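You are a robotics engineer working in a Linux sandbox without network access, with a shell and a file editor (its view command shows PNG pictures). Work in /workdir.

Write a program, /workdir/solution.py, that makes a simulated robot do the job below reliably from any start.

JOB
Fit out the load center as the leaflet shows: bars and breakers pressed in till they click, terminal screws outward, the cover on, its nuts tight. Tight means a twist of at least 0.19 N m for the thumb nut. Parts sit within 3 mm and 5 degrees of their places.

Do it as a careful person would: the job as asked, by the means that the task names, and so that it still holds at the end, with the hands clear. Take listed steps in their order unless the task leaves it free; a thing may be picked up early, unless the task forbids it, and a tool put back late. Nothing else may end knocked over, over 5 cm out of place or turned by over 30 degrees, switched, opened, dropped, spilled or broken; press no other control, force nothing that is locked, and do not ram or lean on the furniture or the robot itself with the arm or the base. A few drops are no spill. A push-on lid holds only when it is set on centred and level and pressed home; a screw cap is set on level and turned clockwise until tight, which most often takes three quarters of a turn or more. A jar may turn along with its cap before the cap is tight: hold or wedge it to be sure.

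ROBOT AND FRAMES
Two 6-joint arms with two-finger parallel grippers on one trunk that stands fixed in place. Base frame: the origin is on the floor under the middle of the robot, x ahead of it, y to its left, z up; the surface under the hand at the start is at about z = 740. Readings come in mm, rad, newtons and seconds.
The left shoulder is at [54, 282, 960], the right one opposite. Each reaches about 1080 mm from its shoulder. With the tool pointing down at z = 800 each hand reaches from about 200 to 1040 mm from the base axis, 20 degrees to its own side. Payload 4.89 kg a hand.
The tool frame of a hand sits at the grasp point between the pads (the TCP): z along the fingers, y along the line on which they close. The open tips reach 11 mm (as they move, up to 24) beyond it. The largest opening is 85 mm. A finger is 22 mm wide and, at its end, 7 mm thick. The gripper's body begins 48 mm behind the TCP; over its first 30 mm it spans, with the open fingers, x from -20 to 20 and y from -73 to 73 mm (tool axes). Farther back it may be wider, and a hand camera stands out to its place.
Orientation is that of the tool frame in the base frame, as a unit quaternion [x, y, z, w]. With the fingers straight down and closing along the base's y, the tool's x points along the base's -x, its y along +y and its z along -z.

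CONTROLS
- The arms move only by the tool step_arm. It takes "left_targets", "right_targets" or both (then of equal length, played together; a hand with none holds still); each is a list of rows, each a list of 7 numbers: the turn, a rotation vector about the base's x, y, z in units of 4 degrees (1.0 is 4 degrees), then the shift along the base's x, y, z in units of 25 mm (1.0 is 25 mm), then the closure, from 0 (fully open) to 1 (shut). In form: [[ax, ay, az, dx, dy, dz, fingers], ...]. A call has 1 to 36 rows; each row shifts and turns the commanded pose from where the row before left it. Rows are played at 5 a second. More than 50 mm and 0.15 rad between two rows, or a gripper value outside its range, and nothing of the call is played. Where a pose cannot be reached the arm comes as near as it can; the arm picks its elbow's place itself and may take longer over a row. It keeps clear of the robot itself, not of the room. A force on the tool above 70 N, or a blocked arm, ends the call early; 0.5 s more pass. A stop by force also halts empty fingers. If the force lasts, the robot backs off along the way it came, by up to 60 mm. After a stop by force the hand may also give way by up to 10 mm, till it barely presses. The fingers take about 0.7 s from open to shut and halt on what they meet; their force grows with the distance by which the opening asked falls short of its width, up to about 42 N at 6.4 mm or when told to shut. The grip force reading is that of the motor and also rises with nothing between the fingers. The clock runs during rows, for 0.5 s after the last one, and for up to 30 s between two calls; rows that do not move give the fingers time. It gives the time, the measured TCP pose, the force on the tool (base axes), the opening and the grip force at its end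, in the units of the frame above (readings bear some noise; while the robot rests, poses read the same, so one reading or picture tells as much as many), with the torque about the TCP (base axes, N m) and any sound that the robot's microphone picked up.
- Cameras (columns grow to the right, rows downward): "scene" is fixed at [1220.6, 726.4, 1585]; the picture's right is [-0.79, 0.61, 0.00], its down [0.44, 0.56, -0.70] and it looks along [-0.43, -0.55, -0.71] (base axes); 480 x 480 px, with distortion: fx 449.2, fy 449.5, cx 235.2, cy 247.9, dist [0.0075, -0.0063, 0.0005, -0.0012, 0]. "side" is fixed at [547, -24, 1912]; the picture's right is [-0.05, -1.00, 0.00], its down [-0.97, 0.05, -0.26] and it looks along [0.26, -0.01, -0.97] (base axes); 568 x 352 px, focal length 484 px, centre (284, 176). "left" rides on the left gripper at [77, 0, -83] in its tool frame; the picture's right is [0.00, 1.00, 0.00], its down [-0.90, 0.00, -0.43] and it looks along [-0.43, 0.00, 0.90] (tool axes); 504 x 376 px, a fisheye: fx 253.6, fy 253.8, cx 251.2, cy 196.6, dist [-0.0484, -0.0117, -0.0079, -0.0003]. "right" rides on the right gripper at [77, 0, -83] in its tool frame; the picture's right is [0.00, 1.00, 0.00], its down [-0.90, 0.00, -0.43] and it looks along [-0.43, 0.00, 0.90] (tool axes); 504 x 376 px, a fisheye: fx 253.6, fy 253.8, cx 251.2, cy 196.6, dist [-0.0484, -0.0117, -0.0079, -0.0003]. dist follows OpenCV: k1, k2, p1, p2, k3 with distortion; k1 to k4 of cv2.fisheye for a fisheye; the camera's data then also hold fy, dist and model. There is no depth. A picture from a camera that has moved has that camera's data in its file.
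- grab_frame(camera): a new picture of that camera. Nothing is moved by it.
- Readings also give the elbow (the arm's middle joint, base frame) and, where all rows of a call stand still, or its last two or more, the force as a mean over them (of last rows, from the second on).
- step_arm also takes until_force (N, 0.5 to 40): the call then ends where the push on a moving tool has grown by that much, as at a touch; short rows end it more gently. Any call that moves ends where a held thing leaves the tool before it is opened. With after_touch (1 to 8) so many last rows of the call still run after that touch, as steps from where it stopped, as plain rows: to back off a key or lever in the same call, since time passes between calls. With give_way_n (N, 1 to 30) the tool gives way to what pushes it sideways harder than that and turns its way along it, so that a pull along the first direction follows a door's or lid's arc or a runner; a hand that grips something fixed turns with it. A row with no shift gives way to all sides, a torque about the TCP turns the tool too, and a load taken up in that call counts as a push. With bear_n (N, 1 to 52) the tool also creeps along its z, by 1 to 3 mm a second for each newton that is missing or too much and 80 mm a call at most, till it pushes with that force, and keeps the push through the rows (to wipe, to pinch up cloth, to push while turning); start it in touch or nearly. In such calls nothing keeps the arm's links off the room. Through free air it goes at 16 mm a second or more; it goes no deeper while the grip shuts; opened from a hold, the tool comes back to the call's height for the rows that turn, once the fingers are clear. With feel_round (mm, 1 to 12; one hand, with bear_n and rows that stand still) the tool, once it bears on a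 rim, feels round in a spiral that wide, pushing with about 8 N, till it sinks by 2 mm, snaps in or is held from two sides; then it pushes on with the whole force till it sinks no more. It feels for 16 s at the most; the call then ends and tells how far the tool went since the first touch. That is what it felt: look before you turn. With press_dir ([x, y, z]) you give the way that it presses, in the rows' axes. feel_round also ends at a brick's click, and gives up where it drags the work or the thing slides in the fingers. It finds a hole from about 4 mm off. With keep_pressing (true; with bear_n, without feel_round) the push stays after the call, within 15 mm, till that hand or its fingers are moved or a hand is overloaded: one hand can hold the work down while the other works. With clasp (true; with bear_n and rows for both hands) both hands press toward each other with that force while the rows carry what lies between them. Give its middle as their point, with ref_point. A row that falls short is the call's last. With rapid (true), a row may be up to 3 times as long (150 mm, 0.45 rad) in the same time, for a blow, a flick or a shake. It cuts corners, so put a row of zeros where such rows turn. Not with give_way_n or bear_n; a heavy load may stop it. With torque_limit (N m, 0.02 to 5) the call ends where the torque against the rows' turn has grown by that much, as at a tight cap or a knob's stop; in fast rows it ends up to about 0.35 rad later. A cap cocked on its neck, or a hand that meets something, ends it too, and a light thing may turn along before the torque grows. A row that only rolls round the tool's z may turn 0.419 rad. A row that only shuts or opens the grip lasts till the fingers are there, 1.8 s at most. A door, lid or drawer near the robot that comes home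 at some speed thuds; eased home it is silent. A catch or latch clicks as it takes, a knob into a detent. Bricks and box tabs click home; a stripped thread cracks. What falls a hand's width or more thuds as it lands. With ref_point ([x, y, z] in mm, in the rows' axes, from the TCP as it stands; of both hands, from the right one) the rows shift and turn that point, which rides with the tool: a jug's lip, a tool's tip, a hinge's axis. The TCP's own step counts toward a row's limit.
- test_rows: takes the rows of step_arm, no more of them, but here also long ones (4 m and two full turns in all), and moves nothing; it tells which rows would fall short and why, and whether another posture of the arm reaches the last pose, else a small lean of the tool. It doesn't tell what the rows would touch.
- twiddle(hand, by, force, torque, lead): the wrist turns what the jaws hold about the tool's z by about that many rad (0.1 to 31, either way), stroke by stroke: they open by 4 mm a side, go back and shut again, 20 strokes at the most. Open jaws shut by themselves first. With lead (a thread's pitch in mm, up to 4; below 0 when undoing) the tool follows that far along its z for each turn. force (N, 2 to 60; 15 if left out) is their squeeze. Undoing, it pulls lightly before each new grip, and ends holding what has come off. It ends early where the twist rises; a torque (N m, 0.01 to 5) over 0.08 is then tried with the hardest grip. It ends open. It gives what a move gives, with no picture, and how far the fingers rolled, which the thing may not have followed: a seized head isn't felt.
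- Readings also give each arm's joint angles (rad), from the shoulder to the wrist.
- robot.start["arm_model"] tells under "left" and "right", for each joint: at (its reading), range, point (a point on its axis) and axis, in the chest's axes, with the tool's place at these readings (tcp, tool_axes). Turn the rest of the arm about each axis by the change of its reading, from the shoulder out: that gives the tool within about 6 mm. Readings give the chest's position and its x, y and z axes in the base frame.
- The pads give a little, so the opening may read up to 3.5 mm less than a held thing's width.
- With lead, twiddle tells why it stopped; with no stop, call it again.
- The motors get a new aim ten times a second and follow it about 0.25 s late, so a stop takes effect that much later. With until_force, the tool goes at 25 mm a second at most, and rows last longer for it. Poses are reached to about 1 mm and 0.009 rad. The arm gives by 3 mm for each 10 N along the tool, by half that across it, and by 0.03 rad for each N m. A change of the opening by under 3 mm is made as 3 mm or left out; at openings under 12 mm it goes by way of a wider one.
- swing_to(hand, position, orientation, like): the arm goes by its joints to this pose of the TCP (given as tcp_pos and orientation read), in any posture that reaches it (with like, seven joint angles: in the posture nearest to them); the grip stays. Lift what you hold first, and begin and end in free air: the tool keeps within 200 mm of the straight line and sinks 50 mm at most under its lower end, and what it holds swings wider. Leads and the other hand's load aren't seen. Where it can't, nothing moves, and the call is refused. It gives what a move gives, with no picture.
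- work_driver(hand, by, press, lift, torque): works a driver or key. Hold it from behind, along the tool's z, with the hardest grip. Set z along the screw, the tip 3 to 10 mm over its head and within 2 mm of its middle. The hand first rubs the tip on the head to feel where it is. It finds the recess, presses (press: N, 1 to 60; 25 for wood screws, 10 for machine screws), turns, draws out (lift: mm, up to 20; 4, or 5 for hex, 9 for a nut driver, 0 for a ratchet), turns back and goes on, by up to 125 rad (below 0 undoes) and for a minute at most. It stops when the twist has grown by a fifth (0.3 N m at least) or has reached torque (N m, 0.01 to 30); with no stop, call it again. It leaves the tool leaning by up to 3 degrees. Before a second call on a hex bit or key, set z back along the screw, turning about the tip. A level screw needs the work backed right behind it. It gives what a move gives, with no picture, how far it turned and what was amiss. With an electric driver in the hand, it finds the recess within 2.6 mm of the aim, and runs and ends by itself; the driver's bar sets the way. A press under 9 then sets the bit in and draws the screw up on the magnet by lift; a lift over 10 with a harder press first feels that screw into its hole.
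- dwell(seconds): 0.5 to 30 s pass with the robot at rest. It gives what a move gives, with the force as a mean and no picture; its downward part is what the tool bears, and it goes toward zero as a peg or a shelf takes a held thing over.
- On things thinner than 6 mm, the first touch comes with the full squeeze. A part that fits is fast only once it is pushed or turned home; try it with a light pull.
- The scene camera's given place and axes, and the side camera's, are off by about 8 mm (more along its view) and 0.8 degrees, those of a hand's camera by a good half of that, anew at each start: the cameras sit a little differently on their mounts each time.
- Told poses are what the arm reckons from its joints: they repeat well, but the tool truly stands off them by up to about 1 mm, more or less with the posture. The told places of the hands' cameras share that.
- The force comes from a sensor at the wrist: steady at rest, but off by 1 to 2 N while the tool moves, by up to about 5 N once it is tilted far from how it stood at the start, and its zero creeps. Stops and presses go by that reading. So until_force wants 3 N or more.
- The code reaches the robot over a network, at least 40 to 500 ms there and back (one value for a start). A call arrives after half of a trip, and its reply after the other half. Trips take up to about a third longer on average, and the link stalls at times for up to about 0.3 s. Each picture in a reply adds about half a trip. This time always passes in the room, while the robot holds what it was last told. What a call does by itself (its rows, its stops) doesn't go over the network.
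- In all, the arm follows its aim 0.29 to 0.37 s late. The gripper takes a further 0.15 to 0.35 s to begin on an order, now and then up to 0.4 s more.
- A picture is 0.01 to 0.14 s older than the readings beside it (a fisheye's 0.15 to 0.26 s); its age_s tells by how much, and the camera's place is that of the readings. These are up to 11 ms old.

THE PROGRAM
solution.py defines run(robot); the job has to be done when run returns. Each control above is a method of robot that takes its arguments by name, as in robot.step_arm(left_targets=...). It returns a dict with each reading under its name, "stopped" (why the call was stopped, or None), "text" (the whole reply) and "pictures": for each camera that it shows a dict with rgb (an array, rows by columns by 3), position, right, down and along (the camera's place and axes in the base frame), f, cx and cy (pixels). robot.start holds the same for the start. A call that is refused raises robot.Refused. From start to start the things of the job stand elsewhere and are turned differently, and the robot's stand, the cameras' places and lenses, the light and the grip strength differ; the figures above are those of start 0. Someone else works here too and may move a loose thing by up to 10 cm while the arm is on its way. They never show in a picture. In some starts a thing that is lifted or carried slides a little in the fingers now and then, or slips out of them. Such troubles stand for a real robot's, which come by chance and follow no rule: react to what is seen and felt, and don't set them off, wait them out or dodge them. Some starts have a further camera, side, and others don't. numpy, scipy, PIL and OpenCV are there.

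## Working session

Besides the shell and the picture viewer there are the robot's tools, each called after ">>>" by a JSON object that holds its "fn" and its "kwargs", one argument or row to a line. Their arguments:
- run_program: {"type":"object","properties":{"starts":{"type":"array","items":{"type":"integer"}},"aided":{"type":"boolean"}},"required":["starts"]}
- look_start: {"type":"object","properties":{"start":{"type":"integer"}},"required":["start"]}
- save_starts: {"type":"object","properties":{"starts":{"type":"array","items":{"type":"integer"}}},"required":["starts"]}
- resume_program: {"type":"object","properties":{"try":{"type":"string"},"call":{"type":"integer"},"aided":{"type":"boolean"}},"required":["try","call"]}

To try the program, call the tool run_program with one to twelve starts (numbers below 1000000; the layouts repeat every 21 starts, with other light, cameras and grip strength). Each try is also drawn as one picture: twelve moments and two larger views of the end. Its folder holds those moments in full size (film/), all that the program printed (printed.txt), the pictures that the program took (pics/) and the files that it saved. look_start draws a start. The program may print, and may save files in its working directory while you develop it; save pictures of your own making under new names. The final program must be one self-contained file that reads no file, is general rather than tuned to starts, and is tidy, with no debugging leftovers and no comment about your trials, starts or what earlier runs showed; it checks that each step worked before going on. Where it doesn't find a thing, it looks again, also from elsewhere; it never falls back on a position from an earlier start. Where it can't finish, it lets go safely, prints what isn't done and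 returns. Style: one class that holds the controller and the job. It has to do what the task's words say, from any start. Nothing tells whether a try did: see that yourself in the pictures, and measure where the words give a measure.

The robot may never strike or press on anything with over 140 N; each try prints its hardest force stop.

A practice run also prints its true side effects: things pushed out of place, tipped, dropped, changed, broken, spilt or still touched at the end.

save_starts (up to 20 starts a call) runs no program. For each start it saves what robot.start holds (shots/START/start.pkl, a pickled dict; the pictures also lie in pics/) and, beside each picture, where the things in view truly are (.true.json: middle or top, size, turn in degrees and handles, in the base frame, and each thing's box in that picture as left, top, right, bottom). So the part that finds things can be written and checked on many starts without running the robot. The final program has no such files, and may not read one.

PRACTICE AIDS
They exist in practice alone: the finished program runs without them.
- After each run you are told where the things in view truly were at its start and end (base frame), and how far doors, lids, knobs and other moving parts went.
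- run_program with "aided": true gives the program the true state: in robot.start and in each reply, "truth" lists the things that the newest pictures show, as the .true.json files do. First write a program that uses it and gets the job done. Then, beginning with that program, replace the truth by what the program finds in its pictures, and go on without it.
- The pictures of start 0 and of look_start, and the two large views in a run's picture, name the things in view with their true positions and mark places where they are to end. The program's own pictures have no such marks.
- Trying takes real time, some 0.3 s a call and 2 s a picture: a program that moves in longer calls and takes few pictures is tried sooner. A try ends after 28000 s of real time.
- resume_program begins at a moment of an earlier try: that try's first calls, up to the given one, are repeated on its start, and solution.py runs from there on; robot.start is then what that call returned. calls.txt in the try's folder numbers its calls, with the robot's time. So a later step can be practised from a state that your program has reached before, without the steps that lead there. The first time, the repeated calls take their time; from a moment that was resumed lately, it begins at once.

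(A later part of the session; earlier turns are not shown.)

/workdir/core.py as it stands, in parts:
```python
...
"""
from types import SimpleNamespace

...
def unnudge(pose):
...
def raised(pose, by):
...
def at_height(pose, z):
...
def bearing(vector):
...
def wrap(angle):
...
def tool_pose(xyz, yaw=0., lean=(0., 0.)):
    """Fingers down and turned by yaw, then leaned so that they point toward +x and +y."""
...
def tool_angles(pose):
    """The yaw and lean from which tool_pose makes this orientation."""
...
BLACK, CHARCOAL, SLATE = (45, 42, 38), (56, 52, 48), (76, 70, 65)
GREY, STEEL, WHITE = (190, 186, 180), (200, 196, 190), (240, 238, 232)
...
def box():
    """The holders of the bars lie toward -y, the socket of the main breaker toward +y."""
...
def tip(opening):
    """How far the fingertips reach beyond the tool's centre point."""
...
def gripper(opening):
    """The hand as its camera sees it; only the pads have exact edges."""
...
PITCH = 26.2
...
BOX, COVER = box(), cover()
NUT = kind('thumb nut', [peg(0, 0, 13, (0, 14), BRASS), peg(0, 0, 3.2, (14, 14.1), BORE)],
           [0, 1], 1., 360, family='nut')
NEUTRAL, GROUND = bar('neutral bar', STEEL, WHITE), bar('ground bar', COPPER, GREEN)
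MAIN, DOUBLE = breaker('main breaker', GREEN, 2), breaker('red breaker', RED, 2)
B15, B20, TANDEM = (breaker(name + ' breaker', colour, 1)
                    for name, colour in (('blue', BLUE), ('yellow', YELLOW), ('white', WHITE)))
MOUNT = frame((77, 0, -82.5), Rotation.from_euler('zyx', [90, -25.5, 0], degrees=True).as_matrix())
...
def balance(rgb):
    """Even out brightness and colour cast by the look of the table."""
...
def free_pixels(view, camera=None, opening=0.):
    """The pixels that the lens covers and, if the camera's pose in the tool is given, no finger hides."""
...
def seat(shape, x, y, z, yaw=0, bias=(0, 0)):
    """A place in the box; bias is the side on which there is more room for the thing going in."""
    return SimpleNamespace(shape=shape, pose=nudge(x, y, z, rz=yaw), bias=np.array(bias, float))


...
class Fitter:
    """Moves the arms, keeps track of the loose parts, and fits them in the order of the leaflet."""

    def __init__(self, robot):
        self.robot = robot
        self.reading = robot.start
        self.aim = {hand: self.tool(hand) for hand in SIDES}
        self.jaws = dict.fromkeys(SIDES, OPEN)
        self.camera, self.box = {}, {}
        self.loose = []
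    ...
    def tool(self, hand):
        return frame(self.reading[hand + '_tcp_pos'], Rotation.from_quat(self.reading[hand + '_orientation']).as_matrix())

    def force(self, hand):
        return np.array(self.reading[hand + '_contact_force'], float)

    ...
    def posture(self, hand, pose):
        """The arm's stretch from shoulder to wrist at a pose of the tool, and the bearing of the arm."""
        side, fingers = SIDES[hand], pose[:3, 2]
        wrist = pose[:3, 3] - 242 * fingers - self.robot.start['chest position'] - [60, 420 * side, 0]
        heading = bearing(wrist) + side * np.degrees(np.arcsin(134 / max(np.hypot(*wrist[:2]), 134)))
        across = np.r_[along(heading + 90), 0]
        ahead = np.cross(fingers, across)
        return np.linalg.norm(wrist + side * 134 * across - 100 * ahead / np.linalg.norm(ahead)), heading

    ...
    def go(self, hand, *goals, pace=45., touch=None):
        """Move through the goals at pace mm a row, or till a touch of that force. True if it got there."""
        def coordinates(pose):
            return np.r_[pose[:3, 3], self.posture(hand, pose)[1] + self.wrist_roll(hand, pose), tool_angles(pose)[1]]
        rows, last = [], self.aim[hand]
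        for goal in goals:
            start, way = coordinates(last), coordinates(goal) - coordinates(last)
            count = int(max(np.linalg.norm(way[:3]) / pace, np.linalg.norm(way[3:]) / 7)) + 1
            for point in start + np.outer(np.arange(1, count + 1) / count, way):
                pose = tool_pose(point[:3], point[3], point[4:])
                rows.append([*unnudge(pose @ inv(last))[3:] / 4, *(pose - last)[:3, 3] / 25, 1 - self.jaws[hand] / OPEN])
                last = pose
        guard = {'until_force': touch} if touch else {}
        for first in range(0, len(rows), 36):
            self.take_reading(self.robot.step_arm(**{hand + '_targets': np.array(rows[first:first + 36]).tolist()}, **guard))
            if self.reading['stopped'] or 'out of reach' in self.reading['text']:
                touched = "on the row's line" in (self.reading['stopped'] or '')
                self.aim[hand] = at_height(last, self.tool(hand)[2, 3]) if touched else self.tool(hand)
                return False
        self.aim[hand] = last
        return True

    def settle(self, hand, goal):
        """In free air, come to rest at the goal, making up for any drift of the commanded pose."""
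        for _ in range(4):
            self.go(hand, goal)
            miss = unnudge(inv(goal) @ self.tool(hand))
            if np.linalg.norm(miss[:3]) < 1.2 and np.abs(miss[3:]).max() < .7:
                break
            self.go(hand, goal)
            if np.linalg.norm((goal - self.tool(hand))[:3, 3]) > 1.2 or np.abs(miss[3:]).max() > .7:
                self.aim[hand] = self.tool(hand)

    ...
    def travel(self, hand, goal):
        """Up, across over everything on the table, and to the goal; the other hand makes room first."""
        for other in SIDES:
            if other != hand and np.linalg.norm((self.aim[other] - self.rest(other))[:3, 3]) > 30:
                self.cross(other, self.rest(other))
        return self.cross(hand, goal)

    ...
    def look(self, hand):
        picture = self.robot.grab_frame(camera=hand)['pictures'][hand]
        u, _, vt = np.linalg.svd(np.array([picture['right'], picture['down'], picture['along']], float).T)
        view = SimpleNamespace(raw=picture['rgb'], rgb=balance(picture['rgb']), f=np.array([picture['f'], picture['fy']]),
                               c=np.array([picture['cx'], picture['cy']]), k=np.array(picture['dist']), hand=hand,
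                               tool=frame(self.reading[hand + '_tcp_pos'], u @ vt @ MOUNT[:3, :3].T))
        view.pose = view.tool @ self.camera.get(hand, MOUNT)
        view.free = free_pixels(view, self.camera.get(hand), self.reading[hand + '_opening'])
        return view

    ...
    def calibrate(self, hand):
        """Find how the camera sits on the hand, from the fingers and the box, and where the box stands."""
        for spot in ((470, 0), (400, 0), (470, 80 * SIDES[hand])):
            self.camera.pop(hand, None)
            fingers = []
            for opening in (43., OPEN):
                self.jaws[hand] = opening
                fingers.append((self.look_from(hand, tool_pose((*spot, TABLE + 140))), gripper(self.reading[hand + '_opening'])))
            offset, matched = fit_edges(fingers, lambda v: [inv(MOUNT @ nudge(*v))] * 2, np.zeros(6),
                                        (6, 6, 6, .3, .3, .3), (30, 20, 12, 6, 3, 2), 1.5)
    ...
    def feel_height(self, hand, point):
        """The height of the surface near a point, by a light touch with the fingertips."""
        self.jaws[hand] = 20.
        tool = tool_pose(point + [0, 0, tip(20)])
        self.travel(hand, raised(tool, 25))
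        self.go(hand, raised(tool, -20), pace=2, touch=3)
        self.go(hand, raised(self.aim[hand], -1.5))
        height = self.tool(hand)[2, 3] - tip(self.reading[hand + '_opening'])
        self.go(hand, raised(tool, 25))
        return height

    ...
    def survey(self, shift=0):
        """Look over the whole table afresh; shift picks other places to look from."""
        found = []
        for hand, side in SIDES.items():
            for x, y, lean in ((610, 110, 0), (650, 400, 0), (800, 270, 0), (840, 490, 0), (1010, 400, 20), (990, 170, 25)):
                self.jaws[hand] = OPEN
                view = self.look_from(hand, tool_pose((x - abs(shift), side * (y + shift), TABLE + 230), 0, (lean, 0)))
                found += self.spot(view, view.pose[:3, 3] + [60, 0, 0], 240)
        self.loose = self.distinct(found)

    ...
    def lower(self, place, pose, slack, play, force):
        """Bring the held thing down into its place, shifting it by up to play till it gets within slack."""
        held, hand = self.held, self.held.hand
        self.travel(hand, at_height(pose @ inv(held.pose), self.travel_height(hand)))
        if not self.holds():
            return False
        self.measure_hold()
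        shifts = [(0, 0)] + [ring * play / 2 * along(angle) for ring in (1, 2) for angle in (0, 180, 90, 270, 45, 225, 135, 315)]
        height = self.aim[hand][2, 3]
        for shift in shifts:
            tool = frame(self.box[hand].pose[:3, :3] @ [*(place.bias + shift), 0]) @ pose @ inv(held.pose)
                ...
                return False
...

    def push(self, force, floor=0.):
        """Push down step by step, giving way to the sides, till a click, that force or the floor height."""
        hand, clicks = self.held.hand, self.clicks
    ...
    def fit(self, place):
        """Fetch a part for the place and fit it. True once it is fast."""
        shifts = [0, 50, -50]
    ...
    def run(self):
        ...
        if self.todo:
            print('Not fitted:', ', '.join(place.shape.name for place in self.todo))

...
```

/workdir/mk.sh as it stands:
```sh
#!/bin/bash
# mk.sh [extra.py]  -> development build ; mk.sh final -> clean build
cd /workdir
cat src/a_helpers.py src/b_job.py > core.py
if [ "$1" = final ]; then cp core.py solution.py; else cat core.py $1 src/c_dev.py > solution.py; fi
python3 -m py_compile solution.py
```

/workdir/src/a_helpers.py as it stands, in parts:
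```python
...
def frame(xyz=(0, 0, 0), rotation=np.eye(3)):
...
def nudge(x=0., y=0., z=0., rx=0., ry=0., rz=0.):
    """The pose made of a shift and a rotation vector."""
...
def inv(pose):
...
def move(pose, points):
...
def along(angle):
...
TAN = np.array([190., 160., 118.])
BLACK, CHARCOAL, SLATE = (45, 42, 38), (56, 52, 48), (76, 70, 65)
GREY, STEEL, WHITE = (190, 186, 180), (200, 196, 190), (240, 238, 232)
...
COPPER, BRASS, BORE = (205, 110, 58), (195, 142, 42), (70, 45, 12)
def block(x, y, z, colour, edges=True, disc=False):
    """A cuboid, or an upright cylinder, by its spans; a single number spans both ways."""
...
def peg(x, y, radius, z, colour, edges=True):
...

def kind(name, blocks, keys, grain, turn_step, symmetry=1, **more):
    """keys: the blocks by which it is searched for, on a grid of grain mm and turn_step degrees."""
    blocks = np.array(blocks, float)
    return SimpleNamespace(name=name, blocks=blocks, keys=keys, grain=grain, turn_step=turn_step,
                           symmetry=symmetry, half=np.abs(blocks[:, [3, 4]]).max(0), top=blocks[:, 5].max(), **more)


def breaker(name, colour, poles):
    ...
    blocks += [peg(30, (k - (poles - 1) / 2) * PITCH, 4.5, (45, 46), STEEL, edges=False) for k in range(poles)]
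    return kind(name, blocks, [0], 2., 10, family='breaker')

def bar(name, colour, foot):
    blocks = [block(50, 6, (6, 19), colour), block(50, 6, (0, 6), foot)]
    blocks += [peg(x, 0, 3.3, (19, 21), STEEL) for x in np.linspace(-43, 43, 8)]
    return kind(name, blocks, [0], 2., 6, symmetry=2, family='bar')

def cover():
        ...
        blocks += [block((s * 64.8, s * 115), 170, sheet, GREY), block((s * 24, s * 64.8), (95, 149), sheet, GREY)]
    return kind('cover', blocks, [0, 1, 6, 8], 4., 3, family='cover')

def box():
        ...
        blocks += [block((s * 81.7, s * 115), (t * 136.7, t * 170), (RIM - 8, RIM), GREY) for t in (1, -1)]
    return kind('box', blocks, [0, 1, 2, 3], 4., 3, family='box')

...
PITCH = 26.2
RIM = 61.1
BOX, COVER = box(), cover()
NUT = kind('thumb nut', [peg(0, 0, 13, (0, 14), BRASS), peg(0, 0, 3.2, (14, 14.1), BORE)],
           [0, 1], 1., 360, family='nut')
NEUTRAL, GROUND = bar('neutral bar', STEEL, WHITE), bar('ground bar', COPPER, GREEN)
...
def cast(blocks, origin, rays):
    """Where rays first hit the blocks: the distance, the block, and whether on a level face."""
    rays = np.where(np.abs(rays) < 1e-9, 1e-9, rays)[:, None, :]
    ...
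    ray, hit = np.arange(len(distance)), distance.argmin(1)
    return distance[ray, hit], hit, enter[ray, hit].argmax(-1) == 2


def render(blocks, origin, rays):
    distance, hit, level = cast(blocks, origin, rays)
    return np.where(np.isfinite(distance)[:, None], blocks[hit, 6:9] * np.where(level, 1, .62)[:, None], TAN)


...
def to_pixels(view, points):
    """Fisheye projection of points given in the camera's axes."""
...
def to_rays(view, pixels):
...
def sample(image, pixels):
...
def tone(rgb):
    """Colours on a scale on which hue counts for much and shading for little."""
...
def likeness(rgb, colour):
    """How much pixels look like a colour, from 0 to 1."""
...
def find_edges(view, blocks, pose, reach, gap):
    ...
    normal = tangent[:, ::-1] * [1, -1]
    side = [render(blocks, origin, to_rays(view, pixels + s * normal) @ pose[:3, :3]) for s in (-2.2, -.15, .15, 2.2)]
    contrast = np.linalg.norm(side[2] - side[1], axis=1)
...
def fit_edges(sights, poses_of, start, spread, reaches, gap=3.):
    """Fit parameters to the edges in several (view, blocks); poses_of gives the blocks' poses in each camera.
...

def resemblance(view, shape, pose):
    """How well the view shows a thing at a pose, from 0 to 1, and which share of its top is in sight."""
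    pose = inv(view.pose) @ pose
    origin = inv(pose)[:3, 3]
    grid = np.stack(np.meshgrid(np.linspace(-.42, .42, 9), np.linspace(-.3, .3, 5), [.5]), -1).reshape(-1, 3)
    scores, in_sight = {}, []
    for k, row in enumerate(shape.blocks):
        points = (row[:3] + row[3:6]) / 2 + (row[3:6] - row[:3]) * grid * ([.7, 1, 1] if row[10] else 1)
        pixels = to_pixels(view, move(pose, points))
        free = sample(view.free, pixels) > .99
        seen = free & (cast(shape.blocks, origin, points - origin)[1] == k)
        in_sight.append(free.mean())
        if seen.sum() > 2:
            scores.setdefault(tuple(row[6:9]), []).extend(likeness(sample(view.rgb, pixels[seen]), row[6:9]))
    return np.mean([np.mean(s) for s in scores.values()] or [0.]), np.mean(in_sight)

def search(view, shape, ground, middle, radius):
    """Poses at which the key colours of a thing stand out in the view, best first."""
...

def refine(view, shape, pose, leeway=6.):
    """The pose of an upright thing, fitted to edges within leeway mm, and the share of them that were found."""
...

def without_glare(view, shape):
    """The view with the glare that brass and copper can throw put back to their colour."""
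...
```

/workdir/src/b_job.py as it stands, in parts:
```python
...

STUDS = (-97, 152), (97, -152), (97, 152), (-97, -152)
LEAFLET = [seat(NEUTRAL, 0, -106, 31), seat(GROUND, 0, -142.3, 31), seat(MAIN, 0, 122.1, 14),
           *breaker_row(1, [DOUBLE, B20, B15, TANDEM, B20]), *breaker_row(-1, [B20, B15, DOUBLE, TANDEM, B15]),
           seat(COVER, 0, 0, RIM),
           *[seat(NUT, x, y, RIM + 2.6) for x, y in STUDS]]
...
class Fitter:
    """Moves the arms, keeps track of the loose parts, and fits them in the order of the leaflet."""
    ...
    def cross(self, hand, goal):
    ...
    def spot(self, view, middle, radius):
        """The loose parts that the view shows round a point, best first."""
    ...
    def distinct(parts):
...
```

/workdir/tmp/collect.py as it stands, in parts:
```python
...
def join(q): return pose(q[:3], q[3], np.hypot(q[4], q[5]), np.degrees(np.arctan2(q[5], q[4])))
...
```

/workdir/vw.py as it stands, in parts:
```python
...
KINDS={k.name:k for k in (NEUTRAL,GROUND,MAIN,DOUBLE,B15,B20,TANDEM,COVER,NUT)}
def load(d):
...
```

View /workdir/tmp/m1.png

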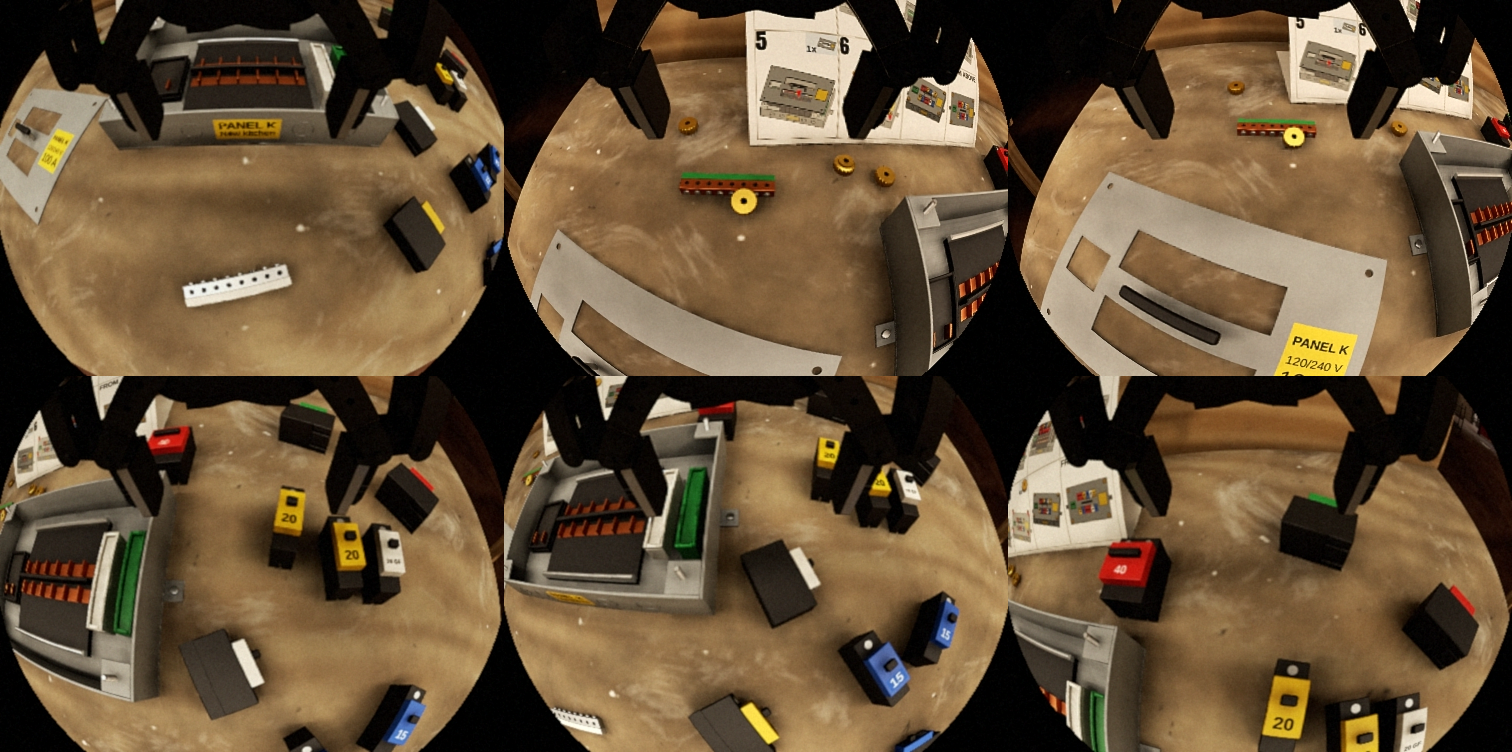

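```bash
cd /workdir && cp -r src src_v1 && python3 - <<'E'
s=open('src/a_helpers.py').read()

s=s.replace('''def kind(name, blocks, keys, grain, turn_step, symmetry=1, **more):
    """keys: the blocks by which it is searched for, on a grid of grain mm and turn_step degrees."""
    blocks = np.array(blocks, float)
    return SimpleNamespace(name=name, blocks=blocks, keys=keys, grain=grain, turn_step=turn_step,
                           symmetry=symmetry, half=np.abs(blocks[:, [3, 4]]).max(0), top=blocks[:, 5].max(), **more)
''','''def corners(row):
    ring = along(np.arange(0, 360, 30)).T if row[10] else np.array([(1, 1), (1, -1), (-1, -1), (-1, 1)])
    flat = (row[:2] + row[3:5] + ring * (row[3:5] - row[:2])) / 2
    return np.vstack([np.insert(flat, 2, z, 1) for z in row[[2, 5]]])


def surface(blocks, gap):
    """Patches on the outside of the blocks, about gap apart."""
    patches = []
    for row in blocks:
        middle, half = (row[:3] + row[3:6]) / 2, (row[3:6] - row[:3]) / 2
        counts = np.ceil(2 * half / gap)
        for axis in range(3):
            ticks = [(-1., 1.) if k == axis else (np.arange(count) * 2 + 1) / count - 1 for k, count in enumerate(counts)]
            share = np.stack(np.meshgrid(*ticks), -1).reshape(-1, 3)
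            normal = share * np.eye(3)[axis]
            if row[10]:
                share[:, :2] *= (np.abs(share[:, :2]).max(1) / (np.hypot(*share[:, :2].T) + 1e-9))[:, None]
                normal = normal if axis == 2 else share * [1, 1, 0]
            area = np.prod(np.delete(2 * half / counts, axis))
            patches.append(np.c_[middle + half * share, normal, np.tile([area, *row[6:9]], (len(share), 1))])
    patches = np.vstack(patches)
    scaled = np.abs((patches[:, None, :3] + .05 * patches[:, None, 3:6]) * 2 - blocks[:, :3] - blocks[:, 3:6])
    scaled /= blocks[:, 3:6] - blocks[:, :3]
    buried = (scaled.max(-1) < 1) & (np.linalg.norm(scaled[..., :2], axis=-1) * blocks[:, 10] < 1)
    patches = patches[~buried.any(1)]
    colours, paint = np.unique(patches[:, 7:], axis=0, return_inverse=True)
    return SimpleNamespace(points=patches[:, :3], normals=patches[:, 3:6], areas=patches[:, 6],
                           colours=colours, paint=paint.ravel())


def kind(name, family, blocks, keys, grain, turn_step, symmetry=1):
    """keys: the blocks by which it is searched for, on a grid of grain mm and turn_step degrees."""
    blocks = np.array(blocks, float)
    half = blocks[:, 3:6].max(0) / [1, 1, 2]
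    return SimpleNamespace(name=name, family=family, blocks=blocks, keys=keys, grain=grain, turn_step=turn_step,
                           symmetry=symmetry, half=half, middle=half * [0, 0, 1], skin=surface(blocks, 2 * grain + 1),
                           corners=np.vstack([corners(row) for row in blocks]))
''')
s=s.replace("return kind(name, blocks, [0], 2., 10, family='breaker')","return kind(name, 'breaker', blocks, [0], 2., 10)")
s=s.replace('''    blocks += [peg(x, 0, 3.3, (19, 21), STEEL) for x in np.linspace(-43, 43, 8)]
    return kind(name, blocks, [0], 2., 6, symmetry=2, family='bar')''','''    for x in np.linspace(-43, 43, 8):
        blocks += [peg(x, 0, 3.3, (19, 21), STEEL), block((x - 2, x + 2), 6.1, (10.5, 14.5), CHARCOAL, edges=False)]
    return kind(name, 'bar', blocks, [0], 2., 6, symmetry=2)''')
s=s.replace("return kind('cover', blocks, [0, 1, 6, 8], 4., 3, family='cover')","return kind('cover', 'cover', blocks, [0, 1, 6, 8], 4., 3)")
s=s.replace("""    return kind('box', blocks, [0, 1, 2, 3], 4., 3, family='box')""","""    blocks += [peg(x, y, 3, (RIM, 78.5), STEEL, edges=False) for x, y in STUDS]
    return kind('box', 'box', blocks, [0, 1, 2, 3], 4., 3)""")
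s=s.replace("RIM = 61.1\n","RIM = 61.1\nSTUDS = (-97, 152), (97, -152), (97, 152), (-97, -152)\n")
s=s.replace("""NUT = kind('thumb nut', [peg(0, 0, 13, (0, 14), BRASS), peg(0, 0, 3.2, (14, 14.1), BORE)],
           [0, 1], 1., 360, family='nut')""","""NUT = kind('thumb nut', 'nut', [peg(0, 0, 13, (0, 14), BRASS), peg(0, 0, 3.2, (-.1, 14.1), BORE)], [0, 1], 1., 360)""")
s=s.replace('the distance, the block, and whether on a level face."""','the distance, the block, and the axis of the face."""')
s=s.replace("enter[ray, hit].argmax(-1) == 2","enter[ray, hit].argmax(-1)")
s=s.replace('''def render(blocks, origin, rays):
    distance, hit, level = cast(blocks, origin, rays)
    return np.where(np.isfinite(distance)[:, None], blocks[hit, 6:9] * np.where(level, 1, .62)[:, None], TAN)
''','''def render(blocks, origin, rays, up):
    """The colours that the rays meet, lit from above, and how far away."""
    distance, hit, axis = cast(blocks, origin, rays)
    return np.where(np.isfinite(distance)[:, None], blocks[hit, 6:9] * (.62 + .38 * up[axis, None] ** 2), TAN), distance
''')
s=s.replace("    side = [render(blocks, origin, to_rays(view, pixels + s * normal) @ pose[:3, :3]) for s in (-2.2, -.15, .15, 2.2)]",
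"""    side = [render(blocks, origin, to_rays(view, pixels + s * normal) @ pose[:3, :3], (view.pose @ pose)[2, :3])[0]
            for s in (-2.2, -.15, .15, 2.2)]""")
a=s.index("def resemblance(");b=s.index("def search(")
s=s[:a]+'''def resemblance(view, shape, pose):
    """How well the view shows a thing at a pose, from 0 to 1, and which share of its top is in sight."""
    skin = shape.skin
    top = skin.normals @ pose[2, :3] > .55
    points, paint, pose = skin.points[top], skin.paint[top], inv(view.pose) @ pose
    origin, pixels = inv(pose)[:3, 3], to_pixels(view, move(pose, points))
    free = sample(view.free, pixels) > .99
    seen = free & (cast(shape.blocks, origin, points - origin)[0] > .999)
    scores = [likeness(sample(view.rgb, pixels[seen & (paint == k)]), colour).mean()
              for k, colour in enumerate(skin.colours) if (seen & (paint == k)).sum() > 2]
    return np.mean(scores or [0.]), free.mean()


'''+s[b:]
a=s.index("def refine(");b=s.index("def without_glare(")
s=s[:a]+'''def refine(views, shape, pose, leeway=6., free=(0, 1, 5)):
    """A pose fitted to edges within leeway mm, and the share of them that were found.

    free picks the shifts and turns that may change; as a rule the thing only slides over the table.
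    """
    middle = frame(move(pose, shape.middle))

    def placed(v):
        return middle @ nudge(*v @ np.eye(6)[list(free)]) @ inv(middle) @ pose
    nearest = min(np.linalg.norm(move(pose, 2 * shape.middle) - view.pose[:3, 3]) / view.f[0] for view in views)
    values, matched = fit_edges([(view, shape.blocks) for view in views], lambda v: [inv(view.pose) @ placed(v) for view in views],
                                np.zeros(len(free)), [8] * len(free), np.geomspace(max(5, leeway / nearest), 2, 4),
                                min(3, shape.half[1] / 3))
    return placed(values), matched


'''+s[b:]
s+='''

def evidence(view, shape, parts):
    """For each colour of a shape, how much better it explains each pixel than the table and the known parts do.

    A last layer holds the distance of these parts, behind which nothing can be seen.
    """
    height, width = view.free.shape
    grid = np.stack(np.meshgrid(np.arange(.5, width, 2), np.arange(.5, height, 2)), -1)
    rays, origin = to_rays(view, grid) @ view.pose[:3, :3].T, view.pose[:3, 3]
    known = np.tile(np.float32([*TAN, 2000]), (*grid.shape[:2], 1))
    for part in parts:
        near = np.linalg.norm(np.cross(rays, centre(part) - origin), axis=-1) < np.linalg.norm(part.shape.half)
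        drawn = np.c_[render(part.shape.blocks, move(inv(part.pose), origin), rays[near] @ part.pose[:3, :3], part.pose[2, :3])]
        known[near] = np.where(drawn[:, 3:] < known[near][:, 3:], drawn, known[near])
    known = cv2.resize(known, (width, height), interpolation=cv2.INTER_NEAREST)
    seen = tone(without_glare(view, shape).rgb)

    def distance(colour):
        return np.min([np.linalg.norm(seen - tone(colour * shade), axis=-1) for shade in (.55, .8, 1.1)], 0)
    rival = np.minimum(distance(known[..., :3]), .4)
    layers = [cv2.GaussianBlur(np.clip((rival - distance(colour)) / .12, -1, 1) * view.free, (0, 0), 1)
              for colour in shape.skin.colours]
    return np.stack(layers + [known[..., 3]])


def support(view, layers, points, paint):
    """The evidence for points of given colours, and the rays from the camera to them."""
    rays = np.float32(points - view.pose[:3, 3])
    pixels = np.int32(to_pixels(view, rays @ np.float32(view.pose[:3, :3])) + .5)
    column, row = np.clip(pixels[..., 0], 0, layers.shape[2] - 1), np.clip(pixels[..., 1], 0, layers.shape[1] - 1)
    distance = np.linalg.norm(rays, axis=-1)
    return layers[paint, row, column] * (distance < layers[-1, row, column] + 5), rays / distance[..., None]


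def clues(sights, shape, middle, radius):
    """The points round a spot on the table at which several (view, evidence) show the key colour, best first."""
    ticks = np.arange(-radius, radius, 4.)
    grid = middle + np.stack(np.meshgrid(ticks, ticks, (6, 13, 22, 32, 42, 52, 64, 78), indexing='ij'), -1)
    paint = np.flatnonzero((shape.skin.colours == shape.blocks[0, 6:9]).all(1))[0]
    votes = np.sort([support(view, layers, grid, paint)[0] for view, layers in sights], 0)
    scores = cv2.GaussianBlur(votes[-2] + np.maximum(votes, -.4).sum(0) / 3, (0, 0), 1)
    best = scores.max(-1)
    peaks = (best == cv2.dilate(best, np.ones((17, 17), np.uint8))) & (best > .3)
    return [grid[i, j, scores[i, j].argmax()] for i, j in sorted(zip(*np.nonzero(peaks)), key=lambda peak: -best[peak])]


def agreement(sights, shape, turns, places, count):
    """How much of the evidence a thing explains at each of many poses, by about count patches of its skin."""
    skin, total = shape.skin, 0
    some = slice(None, None, len(skin.areas) // count + 1)
    points = np.float32(skin.points[some] @ turns.swapaxes(1, 2) + places[:, None])
    normals = np.float32(skin.normals[some] @ turns.swapaxes(1, 2))
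    for view, layers in sights:
        value, rays = support(view, layers, points, skin.paint[some])
        total += (value * np.maximum(-(normals * rays).sum(-1), 0)) @ skin.areas[some]
    return total * 4 / skin.areas[some].sum() / len(sights)


def rummage(sights, shape, clue, ground):
    """The pose, however tipped, that best explains the evidence round a clue, and how well."""
    random, key = np.random.default_rng(0), (shape.blocks[0, :3] + shape.blocks[0, 3:6]) / 2
    turns, spots = Rotation.random(3000, random_state=0).as_matrix(), np.tile(clue, (3000, 1))
    for step, kept in enumerate((90, 90, 60, 60, 40, 40, 25, 25, 15, 15, 8, 8, 4, 4, 1)):
        brood, spread = min(1 + 9 * step, 12), .82 ** step
        noise = random.normal(size=(len(spots), brood, 6)) * (np.arange(brood) > 0)[:, None] * spread
        swing = Rotation.from_rotvec(noise[..., 3:].reshape(-1, 3) * 12 / shape.half.max()).as_matrix()
        turns, spots = swing @ np.repeat(turns, brood, 0), (spots[:, None] + 8 * noise[..., :3]).reshape(-1, 3)
        spots[:, 2] = np.maximum(spots[:, 2], ground - (turns[:, 2] @ (shape.corners - key).T).min(1))
        scores = agreement(sights, shape, turns, spots - turns @ key, 120 if step < 4 else 400)
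        best = scores.reshape(-1, brood).argmax(1) + np.arange(0, len(scores), brood)
        best = best[np.argsort(-scores[best])[:kept]]
        turns, spots = turns[best], spots[best]
    return frame(spots[0] - turns[0] @ key, turns[0]), scores.max()


def centre(part):
    return move(part.pose, part.shape.middle)
'''
open('src/a_helpers.py','w').write(s)
s=open('src/b_job.py').read()
s=s.replace("refine(view, ","refine([view], ").replace("STUDS = (-97, 152), (97, -152), (97, 152), (-97, -152)\n","")
open('src/b_job.py','w').write(s)
E
./mk.sh; grep -n -A22 'survey t' runs/013_start4/log.txt >/dev/null; grep '^ *<' runs/013_start4/log.txt | tail -16 | cut -c1-70
cat > tmp/t_hunt.py <<'E'
import sys,time; sys.path.insert(0,'/workdir')
from vw import *
np.set_printoptions(precision=1,suppress=True)
D=load('runs/013_start4')
f=Fitter.__new__(Fitter); f.box={h:SimpleNamespace(shape=BOX,pose=p) for h,p in D['box'].items()}; f.loose=[]; f.todo=list(LEAFLET)
V=[view(D,n) for n in range(22,34)]
t=time.time()
found=[]
for v in V: found+=f.spot(v,v.pose[:3,3]+[60,0,0],240)
f.loose=f.distinct(found)
for p in f.loose: print(p.shape.name,p.pose[:3,3],round(p.quality,2),round(float(p.alike),2))
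print('t',time.time()-t)
pickle.dump([(p.shape.name,p.pose,p.quality) for p in f.loose],open('tmp/loose013.pkl','wb'))
E
python3 tmp/t_hunt.py
```

```text
    <thumb nut [ 888.7 -322.6  740.1   -0. ] q=0.76>
    <cover [755.6 425.3 740.7 -19.2] q=1.00>
    <thumb nut [996.4 147.9 740.7  -0. ] q=0.96>
    <white breaker [ 837.3 -397.5  740.1   -5.2] q=0.92>
    <blue breaker [ 638.9 -321.6  740.1   31.3] q=0.96>
    <blue breaker [ 668.1 -399.4  740.1  -33.9] q=0.97>
    <red breaker [1004.4 -154.2  740.1   -1.5] q=0.98>
    <thumb nut [1015.7  196.6  740.7   -0. ] q=0.87>
    <neutral bar [550.1   7.5 740.1 103.4] q=0.95>
    <thumb nut [1079.4  389.4  740.7   -0. ] q=0.88>
    <yellow breaker [ 845.2 -351.4  740.1    1.3] q=0.86>
    <thumb nut [962.5 310.9 740.7  -0. ] q=0.80>
    <thumb nut [ 888.9 -323.3  740.1    0. ] q=0.74>
    <thumb nut [981.8 289.5 740.7  -0. ] q=0.78>
    <thumb nut [ 610.  -221.6  740.1    0. ] q=0.72>
    <thumb nut [983.  361.7 740.7  -0. ] q=0.74>Traceback (most recent call last):
  File "/workdir/tmp/t_hunt.py", line 9, in <module>
    for v in V: found+=f.spot(v,v.pose[:3,3]+[60,0,0],240)
                       ~~~~~~^^^^^^^^^^^^^^^^^^^^^^^^^^^^^
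  File "/workdir/core.py", line 771, in spot
    if not within(self.box[view.hand], guess[:3, 3], 6)][:6]
           ~~~~~~^^^^^^^^^^^^^^^^^^^^^^^^^^^^^^^^^^^^^^
  File "/workdir/core.py", line 521, in within
    return (np.abs(move(inv(part.pose), point)[:2]) < part.shape.half + margin).all()
            ^^^^^^^^^^^^^^^^^^^^^^^^^^^^^^^^^^^^^^^^^^^^^^^^^^^^^^^^^^^^^^^^^^
ValueError: operands could not be broadcast together with shapes (2,) (3,) 
```

```bash
cd /workdir && cat > src/b_job.py <<'E'


# ------------------------------------------------------------------------------- parts and grips

STANCES = [nudge(), nudge(rx=90), nudge(rx=-90), nudge(ry=90), nudge(ry=-90), nudge(rx=180)]
TURNS_TO_UPRIGHT = {'breaker': (0, 1, 1, 1, 1, 2), 'bar': (0, 2, 2, 1, 1, 2), 'nut': (0, 1, 1, 1, 1, 2), 'cover': (0,)}


def thing(shape, pose, quality=1., alike=1.):
    return SimpleNamespace(shape=shape, pose=pose, quality=quality, alike=alike)


def apart(part, point):
    return np.linalg.norm((centre(part) - point)[:2])


def within(part, point, margin=4.):
    return (np.abs(move(inv(part.pose), point) - part.shape.middle) < part.shape.half + margin).all()


def clash(one, other):
    """Whether two things would fill the same space; the cover leaves room for things on top of it."""
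    return (one.shape is COVER) == (other.shape is COVER) and (within(one, centre(other)) or within(other, centre(one)))


def resting(shape, turn, spot):
    """The pose of a thing that rests, turned so, with its middle over a spot on the table."""
    offset = np.r_[turn[:2, :3] @ shape.middle, (shape.corners @ turn[2, :3]).min()]
    return frame(spot - offset, turn[:3, :3])


def assess(views, shape, guess, leeway=6., free=(0, 1, 5)):
    """The thing near a guessed pose, with the quality of the match."""
    pose, matched = refine(views, shape, guess, leeway, free)
    alike, in_sight = np.mean([resemblance(view, shape, pose) for view in views], 0)
    return thing(shape, pose, matched * min(1, alike / .5) * min(1, in_sight / .7), alike)


def merit(part):
    return part.quality + part.alike / 2


def identify(view, shape, guess):
    """The upright thing near a guessed pose, whichever way round it stands."""
    starts = {'breaker': [nudge(rz=turn) for turn in (0, 90, 180, 270)], 'bar': [nudge(x) for x in (0, 6, -6, 12, -12)]}
    return max((assess([view], shape, guess @ start) for start in starts.get(shape.family, [nudge()])), key=merit)


def identify_fallen(views, shape, guess, ground):
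    """The thing near a guessed pose, whichever way it lies; flat on the table if it is nearly so."""
    starts = {'breaker': [nudge(rz=180)], 'bar': [nudge(x, rx=roll) for x in (6, -6) for roll in (0, 90, 180, 270)]}
    middle = frame(shape.middle)
    part = max((assess(views, shape, guess @ middle @ start @ inv(middle), 5, range(6))
                for start in [nudge(), *starts.get(shape.family, [])]), key=merit)
    up = part.pose[2, :3]
    axis = np.round(up)
    if axis @ up > .997 and axis @ axis == 1 and move(part.pose, shape.corners)[:, 2].min() < ground + 2:
        level = part.pose @ nudge(0, 0, 0, *np.degrees(np.cross(axis, up)))
        flat = assess(views, shape, resting(shape, level, np.r_[centre(part)[:2], ground]), 3)
        return flat if flat.quality > part.quality - .08 else part
    return part


@cache
def hull(opening):
    """Points on the outside of the hand and its camera."""
    blocks = np.vstack([gripper(opening), block((64, 102), 15, (-112, -72), BLACK),
                        block((37, 64), 6, (-130, -100), BLACK), block((-56, -37), 18, (-122, -76), BLACK)])
    return np.vstack([surface(blocks, 5.).points, *map(corners, blocks)])


def relief(parts):
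    """A map of how high the parts reach, with a cell for each mm; MAP_CORNER is where it begins."""
    heights = np.zeros(MAP_SIZE, np.float32)
    blocks = [move(part.pose, corners(row)) for part in parts for row in part.shape.blocks]
    for points in sorted(blocks, key=lambda points: points[:, 2].max()):
        cv2.fillConvexPoly(heights, cv2.convexHull(np.int32(np.round(points[:, :2] - MAP_CORNER))[:, ::-1].copy()), points[:, 2].max())
    return heights


def widened(heights, by):
    return cv2.dilate(heights, cv2.getStructuringElement(cv2.MORPH_ELLIPSE, (2 * by + 1, 2 * by + 1)))


def under(heights, points):
    cells = np.clip(np.round(points[..., :2] - MAP_CORNER).astype(int), 0, np.array(MAP_SIZE) - 1)
    return heights[cells[..., 0], cells[..., 1]]


def lean_of(tool):
    return np.degrees(np.arccos(np.clip(-tool[2, 2], -1, 1)))


def grip(point, turn, width, gap, reach, pitch=0, ahead=0, spare=2.5, final=False, roll=0, foot=0):
    """A way to take a thing: the pads close along its y, turned by turn, with their tips reach beyond a point.

    The hand leans by pitch about the closing line and may stay higher by spare. With roll, the pads tip
    the upright thing by that much as they close, over an edge that lies foot from its middle.
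    A final grip is one with which the thing can be fitted.
    """
    tool = frame(point) @ turn @ nudge(ry=180 - pitch) @ frame((ahead, 0, reach - tip(width)))
    rolled = np.eye(4)
    if roll:
        rise = point[2] * np.cos(np.radians(roll)) + foot * abs(np.sin(np.radians(roll)))
        rolled = turn @ nudge(z=rise, rx=roll) @ frame((0, 0, -point[2])) @ inv(turn)
    return SimpleNamespace(tool=tool, rolled=rolled, roll=roll, width=width, opening=min(width + 2 * gap, OPEN), spare=spare,
                           final=final and not pitch and not roll, cost=abs(roll) * foot / 8 + abs(ahead) / 2 - gap)


def grips(shape):
    sides, ends, faces = ([nudge(rx=rx, rz=rz) for rx, rz in turns] for turns in
                          (((0, 0), (0, 180)), ((0, 90), (0, -90)), ((90, 0), (-90, 0))))
    around = range(-180, 180, 5)
    if shape.family == 'breaker':
        return ([grip((0, 0, 49), turn, 44, 6, 3.2, final=True, roll=roll, foot=38) for turn in ends for roll in (0, 6, -6)] +
                [grip((0, 0, 30), turn, 2 * shape.half[1], gap, -4, pitch, ahead, 5)
                 for turn in sides for pitch in around for gap in (3.5, 7) for ahead in (0, 8, -8, 16, -16)] +
                [grip((0, 0, 26), turn, 76, 4.5, 4, pitch, ahead, 6) for turn in ends for pitch in around for ahead in (0, 8, -8)] +
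                [grip((-12, 0, 28.5), turn, 57, 5, 4, pitch, 0, 6) for turn in faces for pitch in (0, 180)])
    if shape.family == 'bar':
        return ([grip((0, 0, 12), turn, 12, 8, 3.4, pitch, final=True, roll=roll, foot=6)
                 for turn in sides for pitch in range(-30, 31, 5) for roll in range(-35, 36, 5)] +
                [grip((x, 0, 10.5), turn, 12, 7, 3.4, pitch, 0, 4) for turn in sides for pitch in around for x in (0, 24.6, -24.6)] +
                [grip((x, 0, 10.5), turn, 20.5, 6, 3.4, pitch, 0, 7) for turn in faces for pitch in around for x in (0, 24.6, -24.6)])
    if shape.family == 'nut':
        return [grip((0, 0, 7), nudge(rz=turn), 26, gap, 5, pitch, 0, 6, final=True)
                for turn in range(0, 360, 10) for pitch in around[::2] for gap in (4, 8)]
    return [grip((0, 0, 31), turn, 11.5, 10, 17.5, spare=5, final=True) for turn in ends]


def stances(shape, hold):
    """The ways in which a hand can put down a thing that it holds at a pose, each with its cost, best first."""
    ways = []
    for stance, turns in zip(STANCES, TURNS_TO_UPRIGHT[shape.family]):
        tool = resting(shape, stance, 0) @ inv(hold)
        if lean_of(tool) < MOST_LEAN and abs(tool[2, 1]) < .3 and move(tool, (102, 0, -72))[2] > 2:
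            ways.append((100 * turns + lean_of(tool) ** 2 / 80, stance))
    return sorted(ways, key=lambda way: way[0])


# -------------------------------------------------------------------------------------- the job

def seat(shape, x, y, z, yaw=0, bias=(0, 0)):
    """A place in the box; bias is the side on which there is more room for the thing going in."""
    return SimpleNamespace(shape=shape, pose=nudge(x, y, z, rz=yaw), bias=np.array(bias, float))


def breaker_row(side, shapes):
    seats, edge = [], 3 * PITCH
    for shape in shapes:
        width = 2 * shape.half[1] + 1.2
        seats.append(seat(shape, side * 41, edge - width / 2, 14, 90 - side * 90, (side * .6, -.3 if seats else 0)))
        edge -= width
    return seats


LEAFLET = [seat(NEUTRAL, 0, -106, 31), seat(GROUND, 0, -142.3, 31), seat(MAIN, 0, 122.1, 14),
           *breaker_row(1, [DOUBLE, B20, B15, TANDEM, B20]), *breaker_row(-1, [B20, B15, DOUBLE, TANDEM, B15]),
           seat(COVER, 0, 0, RIM),
           *[seat(NUT, x, y, RIM + 2.6) for x, y in STUDS]]
SIDES = {'left': 1, 'right': -1}
OPEN = 85.
PLATE = 13.4
TABLE = 740.
MAP_CORNER, MAP_SIZE = (300, -750), (1000, 1500)
BALL = surface(np.array([block(1, 1, 1, GREY)], float), .4).points
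BALL = BALL / np.linalg.norm(BALL, axis=1, keepdims=True)
MOST_LEAN = 62
GOOD = .72           # the quality from which a match in a picture is believed
NUT_TORQUE = .28


class Fitter:
    """Moves the arms, keeps track of the loose parts, and fits them in the order of the leaflet."""

    def __init__(self, robot):
        self.robot = robot
        self.reading = robot.start
        self.aim = {hand: self.tool(hand) for hand in SIDES}
        self.jaws = dict.fromkeys(SIDES, OPEN)
        self.camera, self.box, self.grips = {}, {}, {}
        self.loose, self.phantoms = [], []
        self.held = None
        self.todo = list(LEAFLET)
        self.clicks = 0

    # ------------------------------------------------------------------------------------ arms

    def tool(self, hand):
        return frame(self.reading[hand + '_tcp_pos'], Rotation.from_quat(self.reading[hand + '_orientation']).as_matrix())

    def force(self, hand):
        return np.array(self.reading[hand + '_contact_force'], float)

    def take_reading(self, reply):
        self.reading = reply
        heard = [line for line in reply['text'].splitlines() if line.startswith('heard')]
        self.clicks += any('snap' in line or 'click' in line for line in heard)
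        if self.held and 'left the tool' in (reply['stopped'] or ''):
            self.held.lost = True

    def posture(self, hand, pose):
        """How the arm stands for a pose of the tool: its stretch, its bearing, the last joint and the wrist's housings."""
        side, fingers = SIDES[hand], pose[:3, 2]
        shoulder = np.add(self.robot.start['chest position'], [60, 420 * side, 0])
        wrist = pose[:3, 3] - 242 * fingers
        heading = bearing(wrist - shoulder) + side * np.degrees(np.arcsin(134 / max(np.hypot(*(wrist - shoulder)[:2]), 134)))
        across = np.r_[along(heading + 90), 0]
        ahead = np.cross(fingers, across) / np.linalg.norm(np.cross(fingers, across))
        housings = np.array([wrist, wrist - 100 * ahead, wrist - 100 * ahead + side * 134 * across])
        return SimpleNamespace(stretch=np.linalg.norm(housings[2] - shoulder), heading=heading, housings=housings,
                               roll=bearing(pose[:3, 0] @ np.c_[-ahead, np.cross(fingers, ahead)]))

    def reaches(self, hand, *poses):
        postures = [self.posture(hand, pose) for pose in poses]
        return all(250 < posture.stretch < 814 and abs(posture.roll) < 166 for posture in postures)

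    def outside(self, hand, pose, opening):
        """Points on the outside of the hand and the wrist at a pose of the tool."""
        return np.vstack([move(pose, hull(round(opening))), *[middle + 60 * BALL for middle in self.posture(hand, pose).housings]])

    def way(self, hand, start, goal, pace):
        """The poses of the rows that lead from start to goal without winding up the wrist."""
        ends = []
        for pose in (start, goal):
            (yaw, lean), posture = tool_angles(pose), self.posture(hand, pose)
            unwound = posture.heading + posture.roll
            ends.append(np.r_[pose[:3, 3], unwound + wrap(yaw - unwound), lean])
        count = int(max(np.linalg.norm((ends[1] - ends[0])[:3]) / pace, np.linalg.norm((ends[1] - ends[0])[3:]) / 6.5)) + 1
        return [tool_pose(point[:3], point[3], point[4:]) for point in np.linspace(*ends, count + 1)[1:]]

    def go(self, hand, *goals, pace=45., touch=None):
        """Move through the goals at pace mm a row, or till a touch of that force. True if it got there."""
        poses = [self.aim[hand]]
        for goal in goals:
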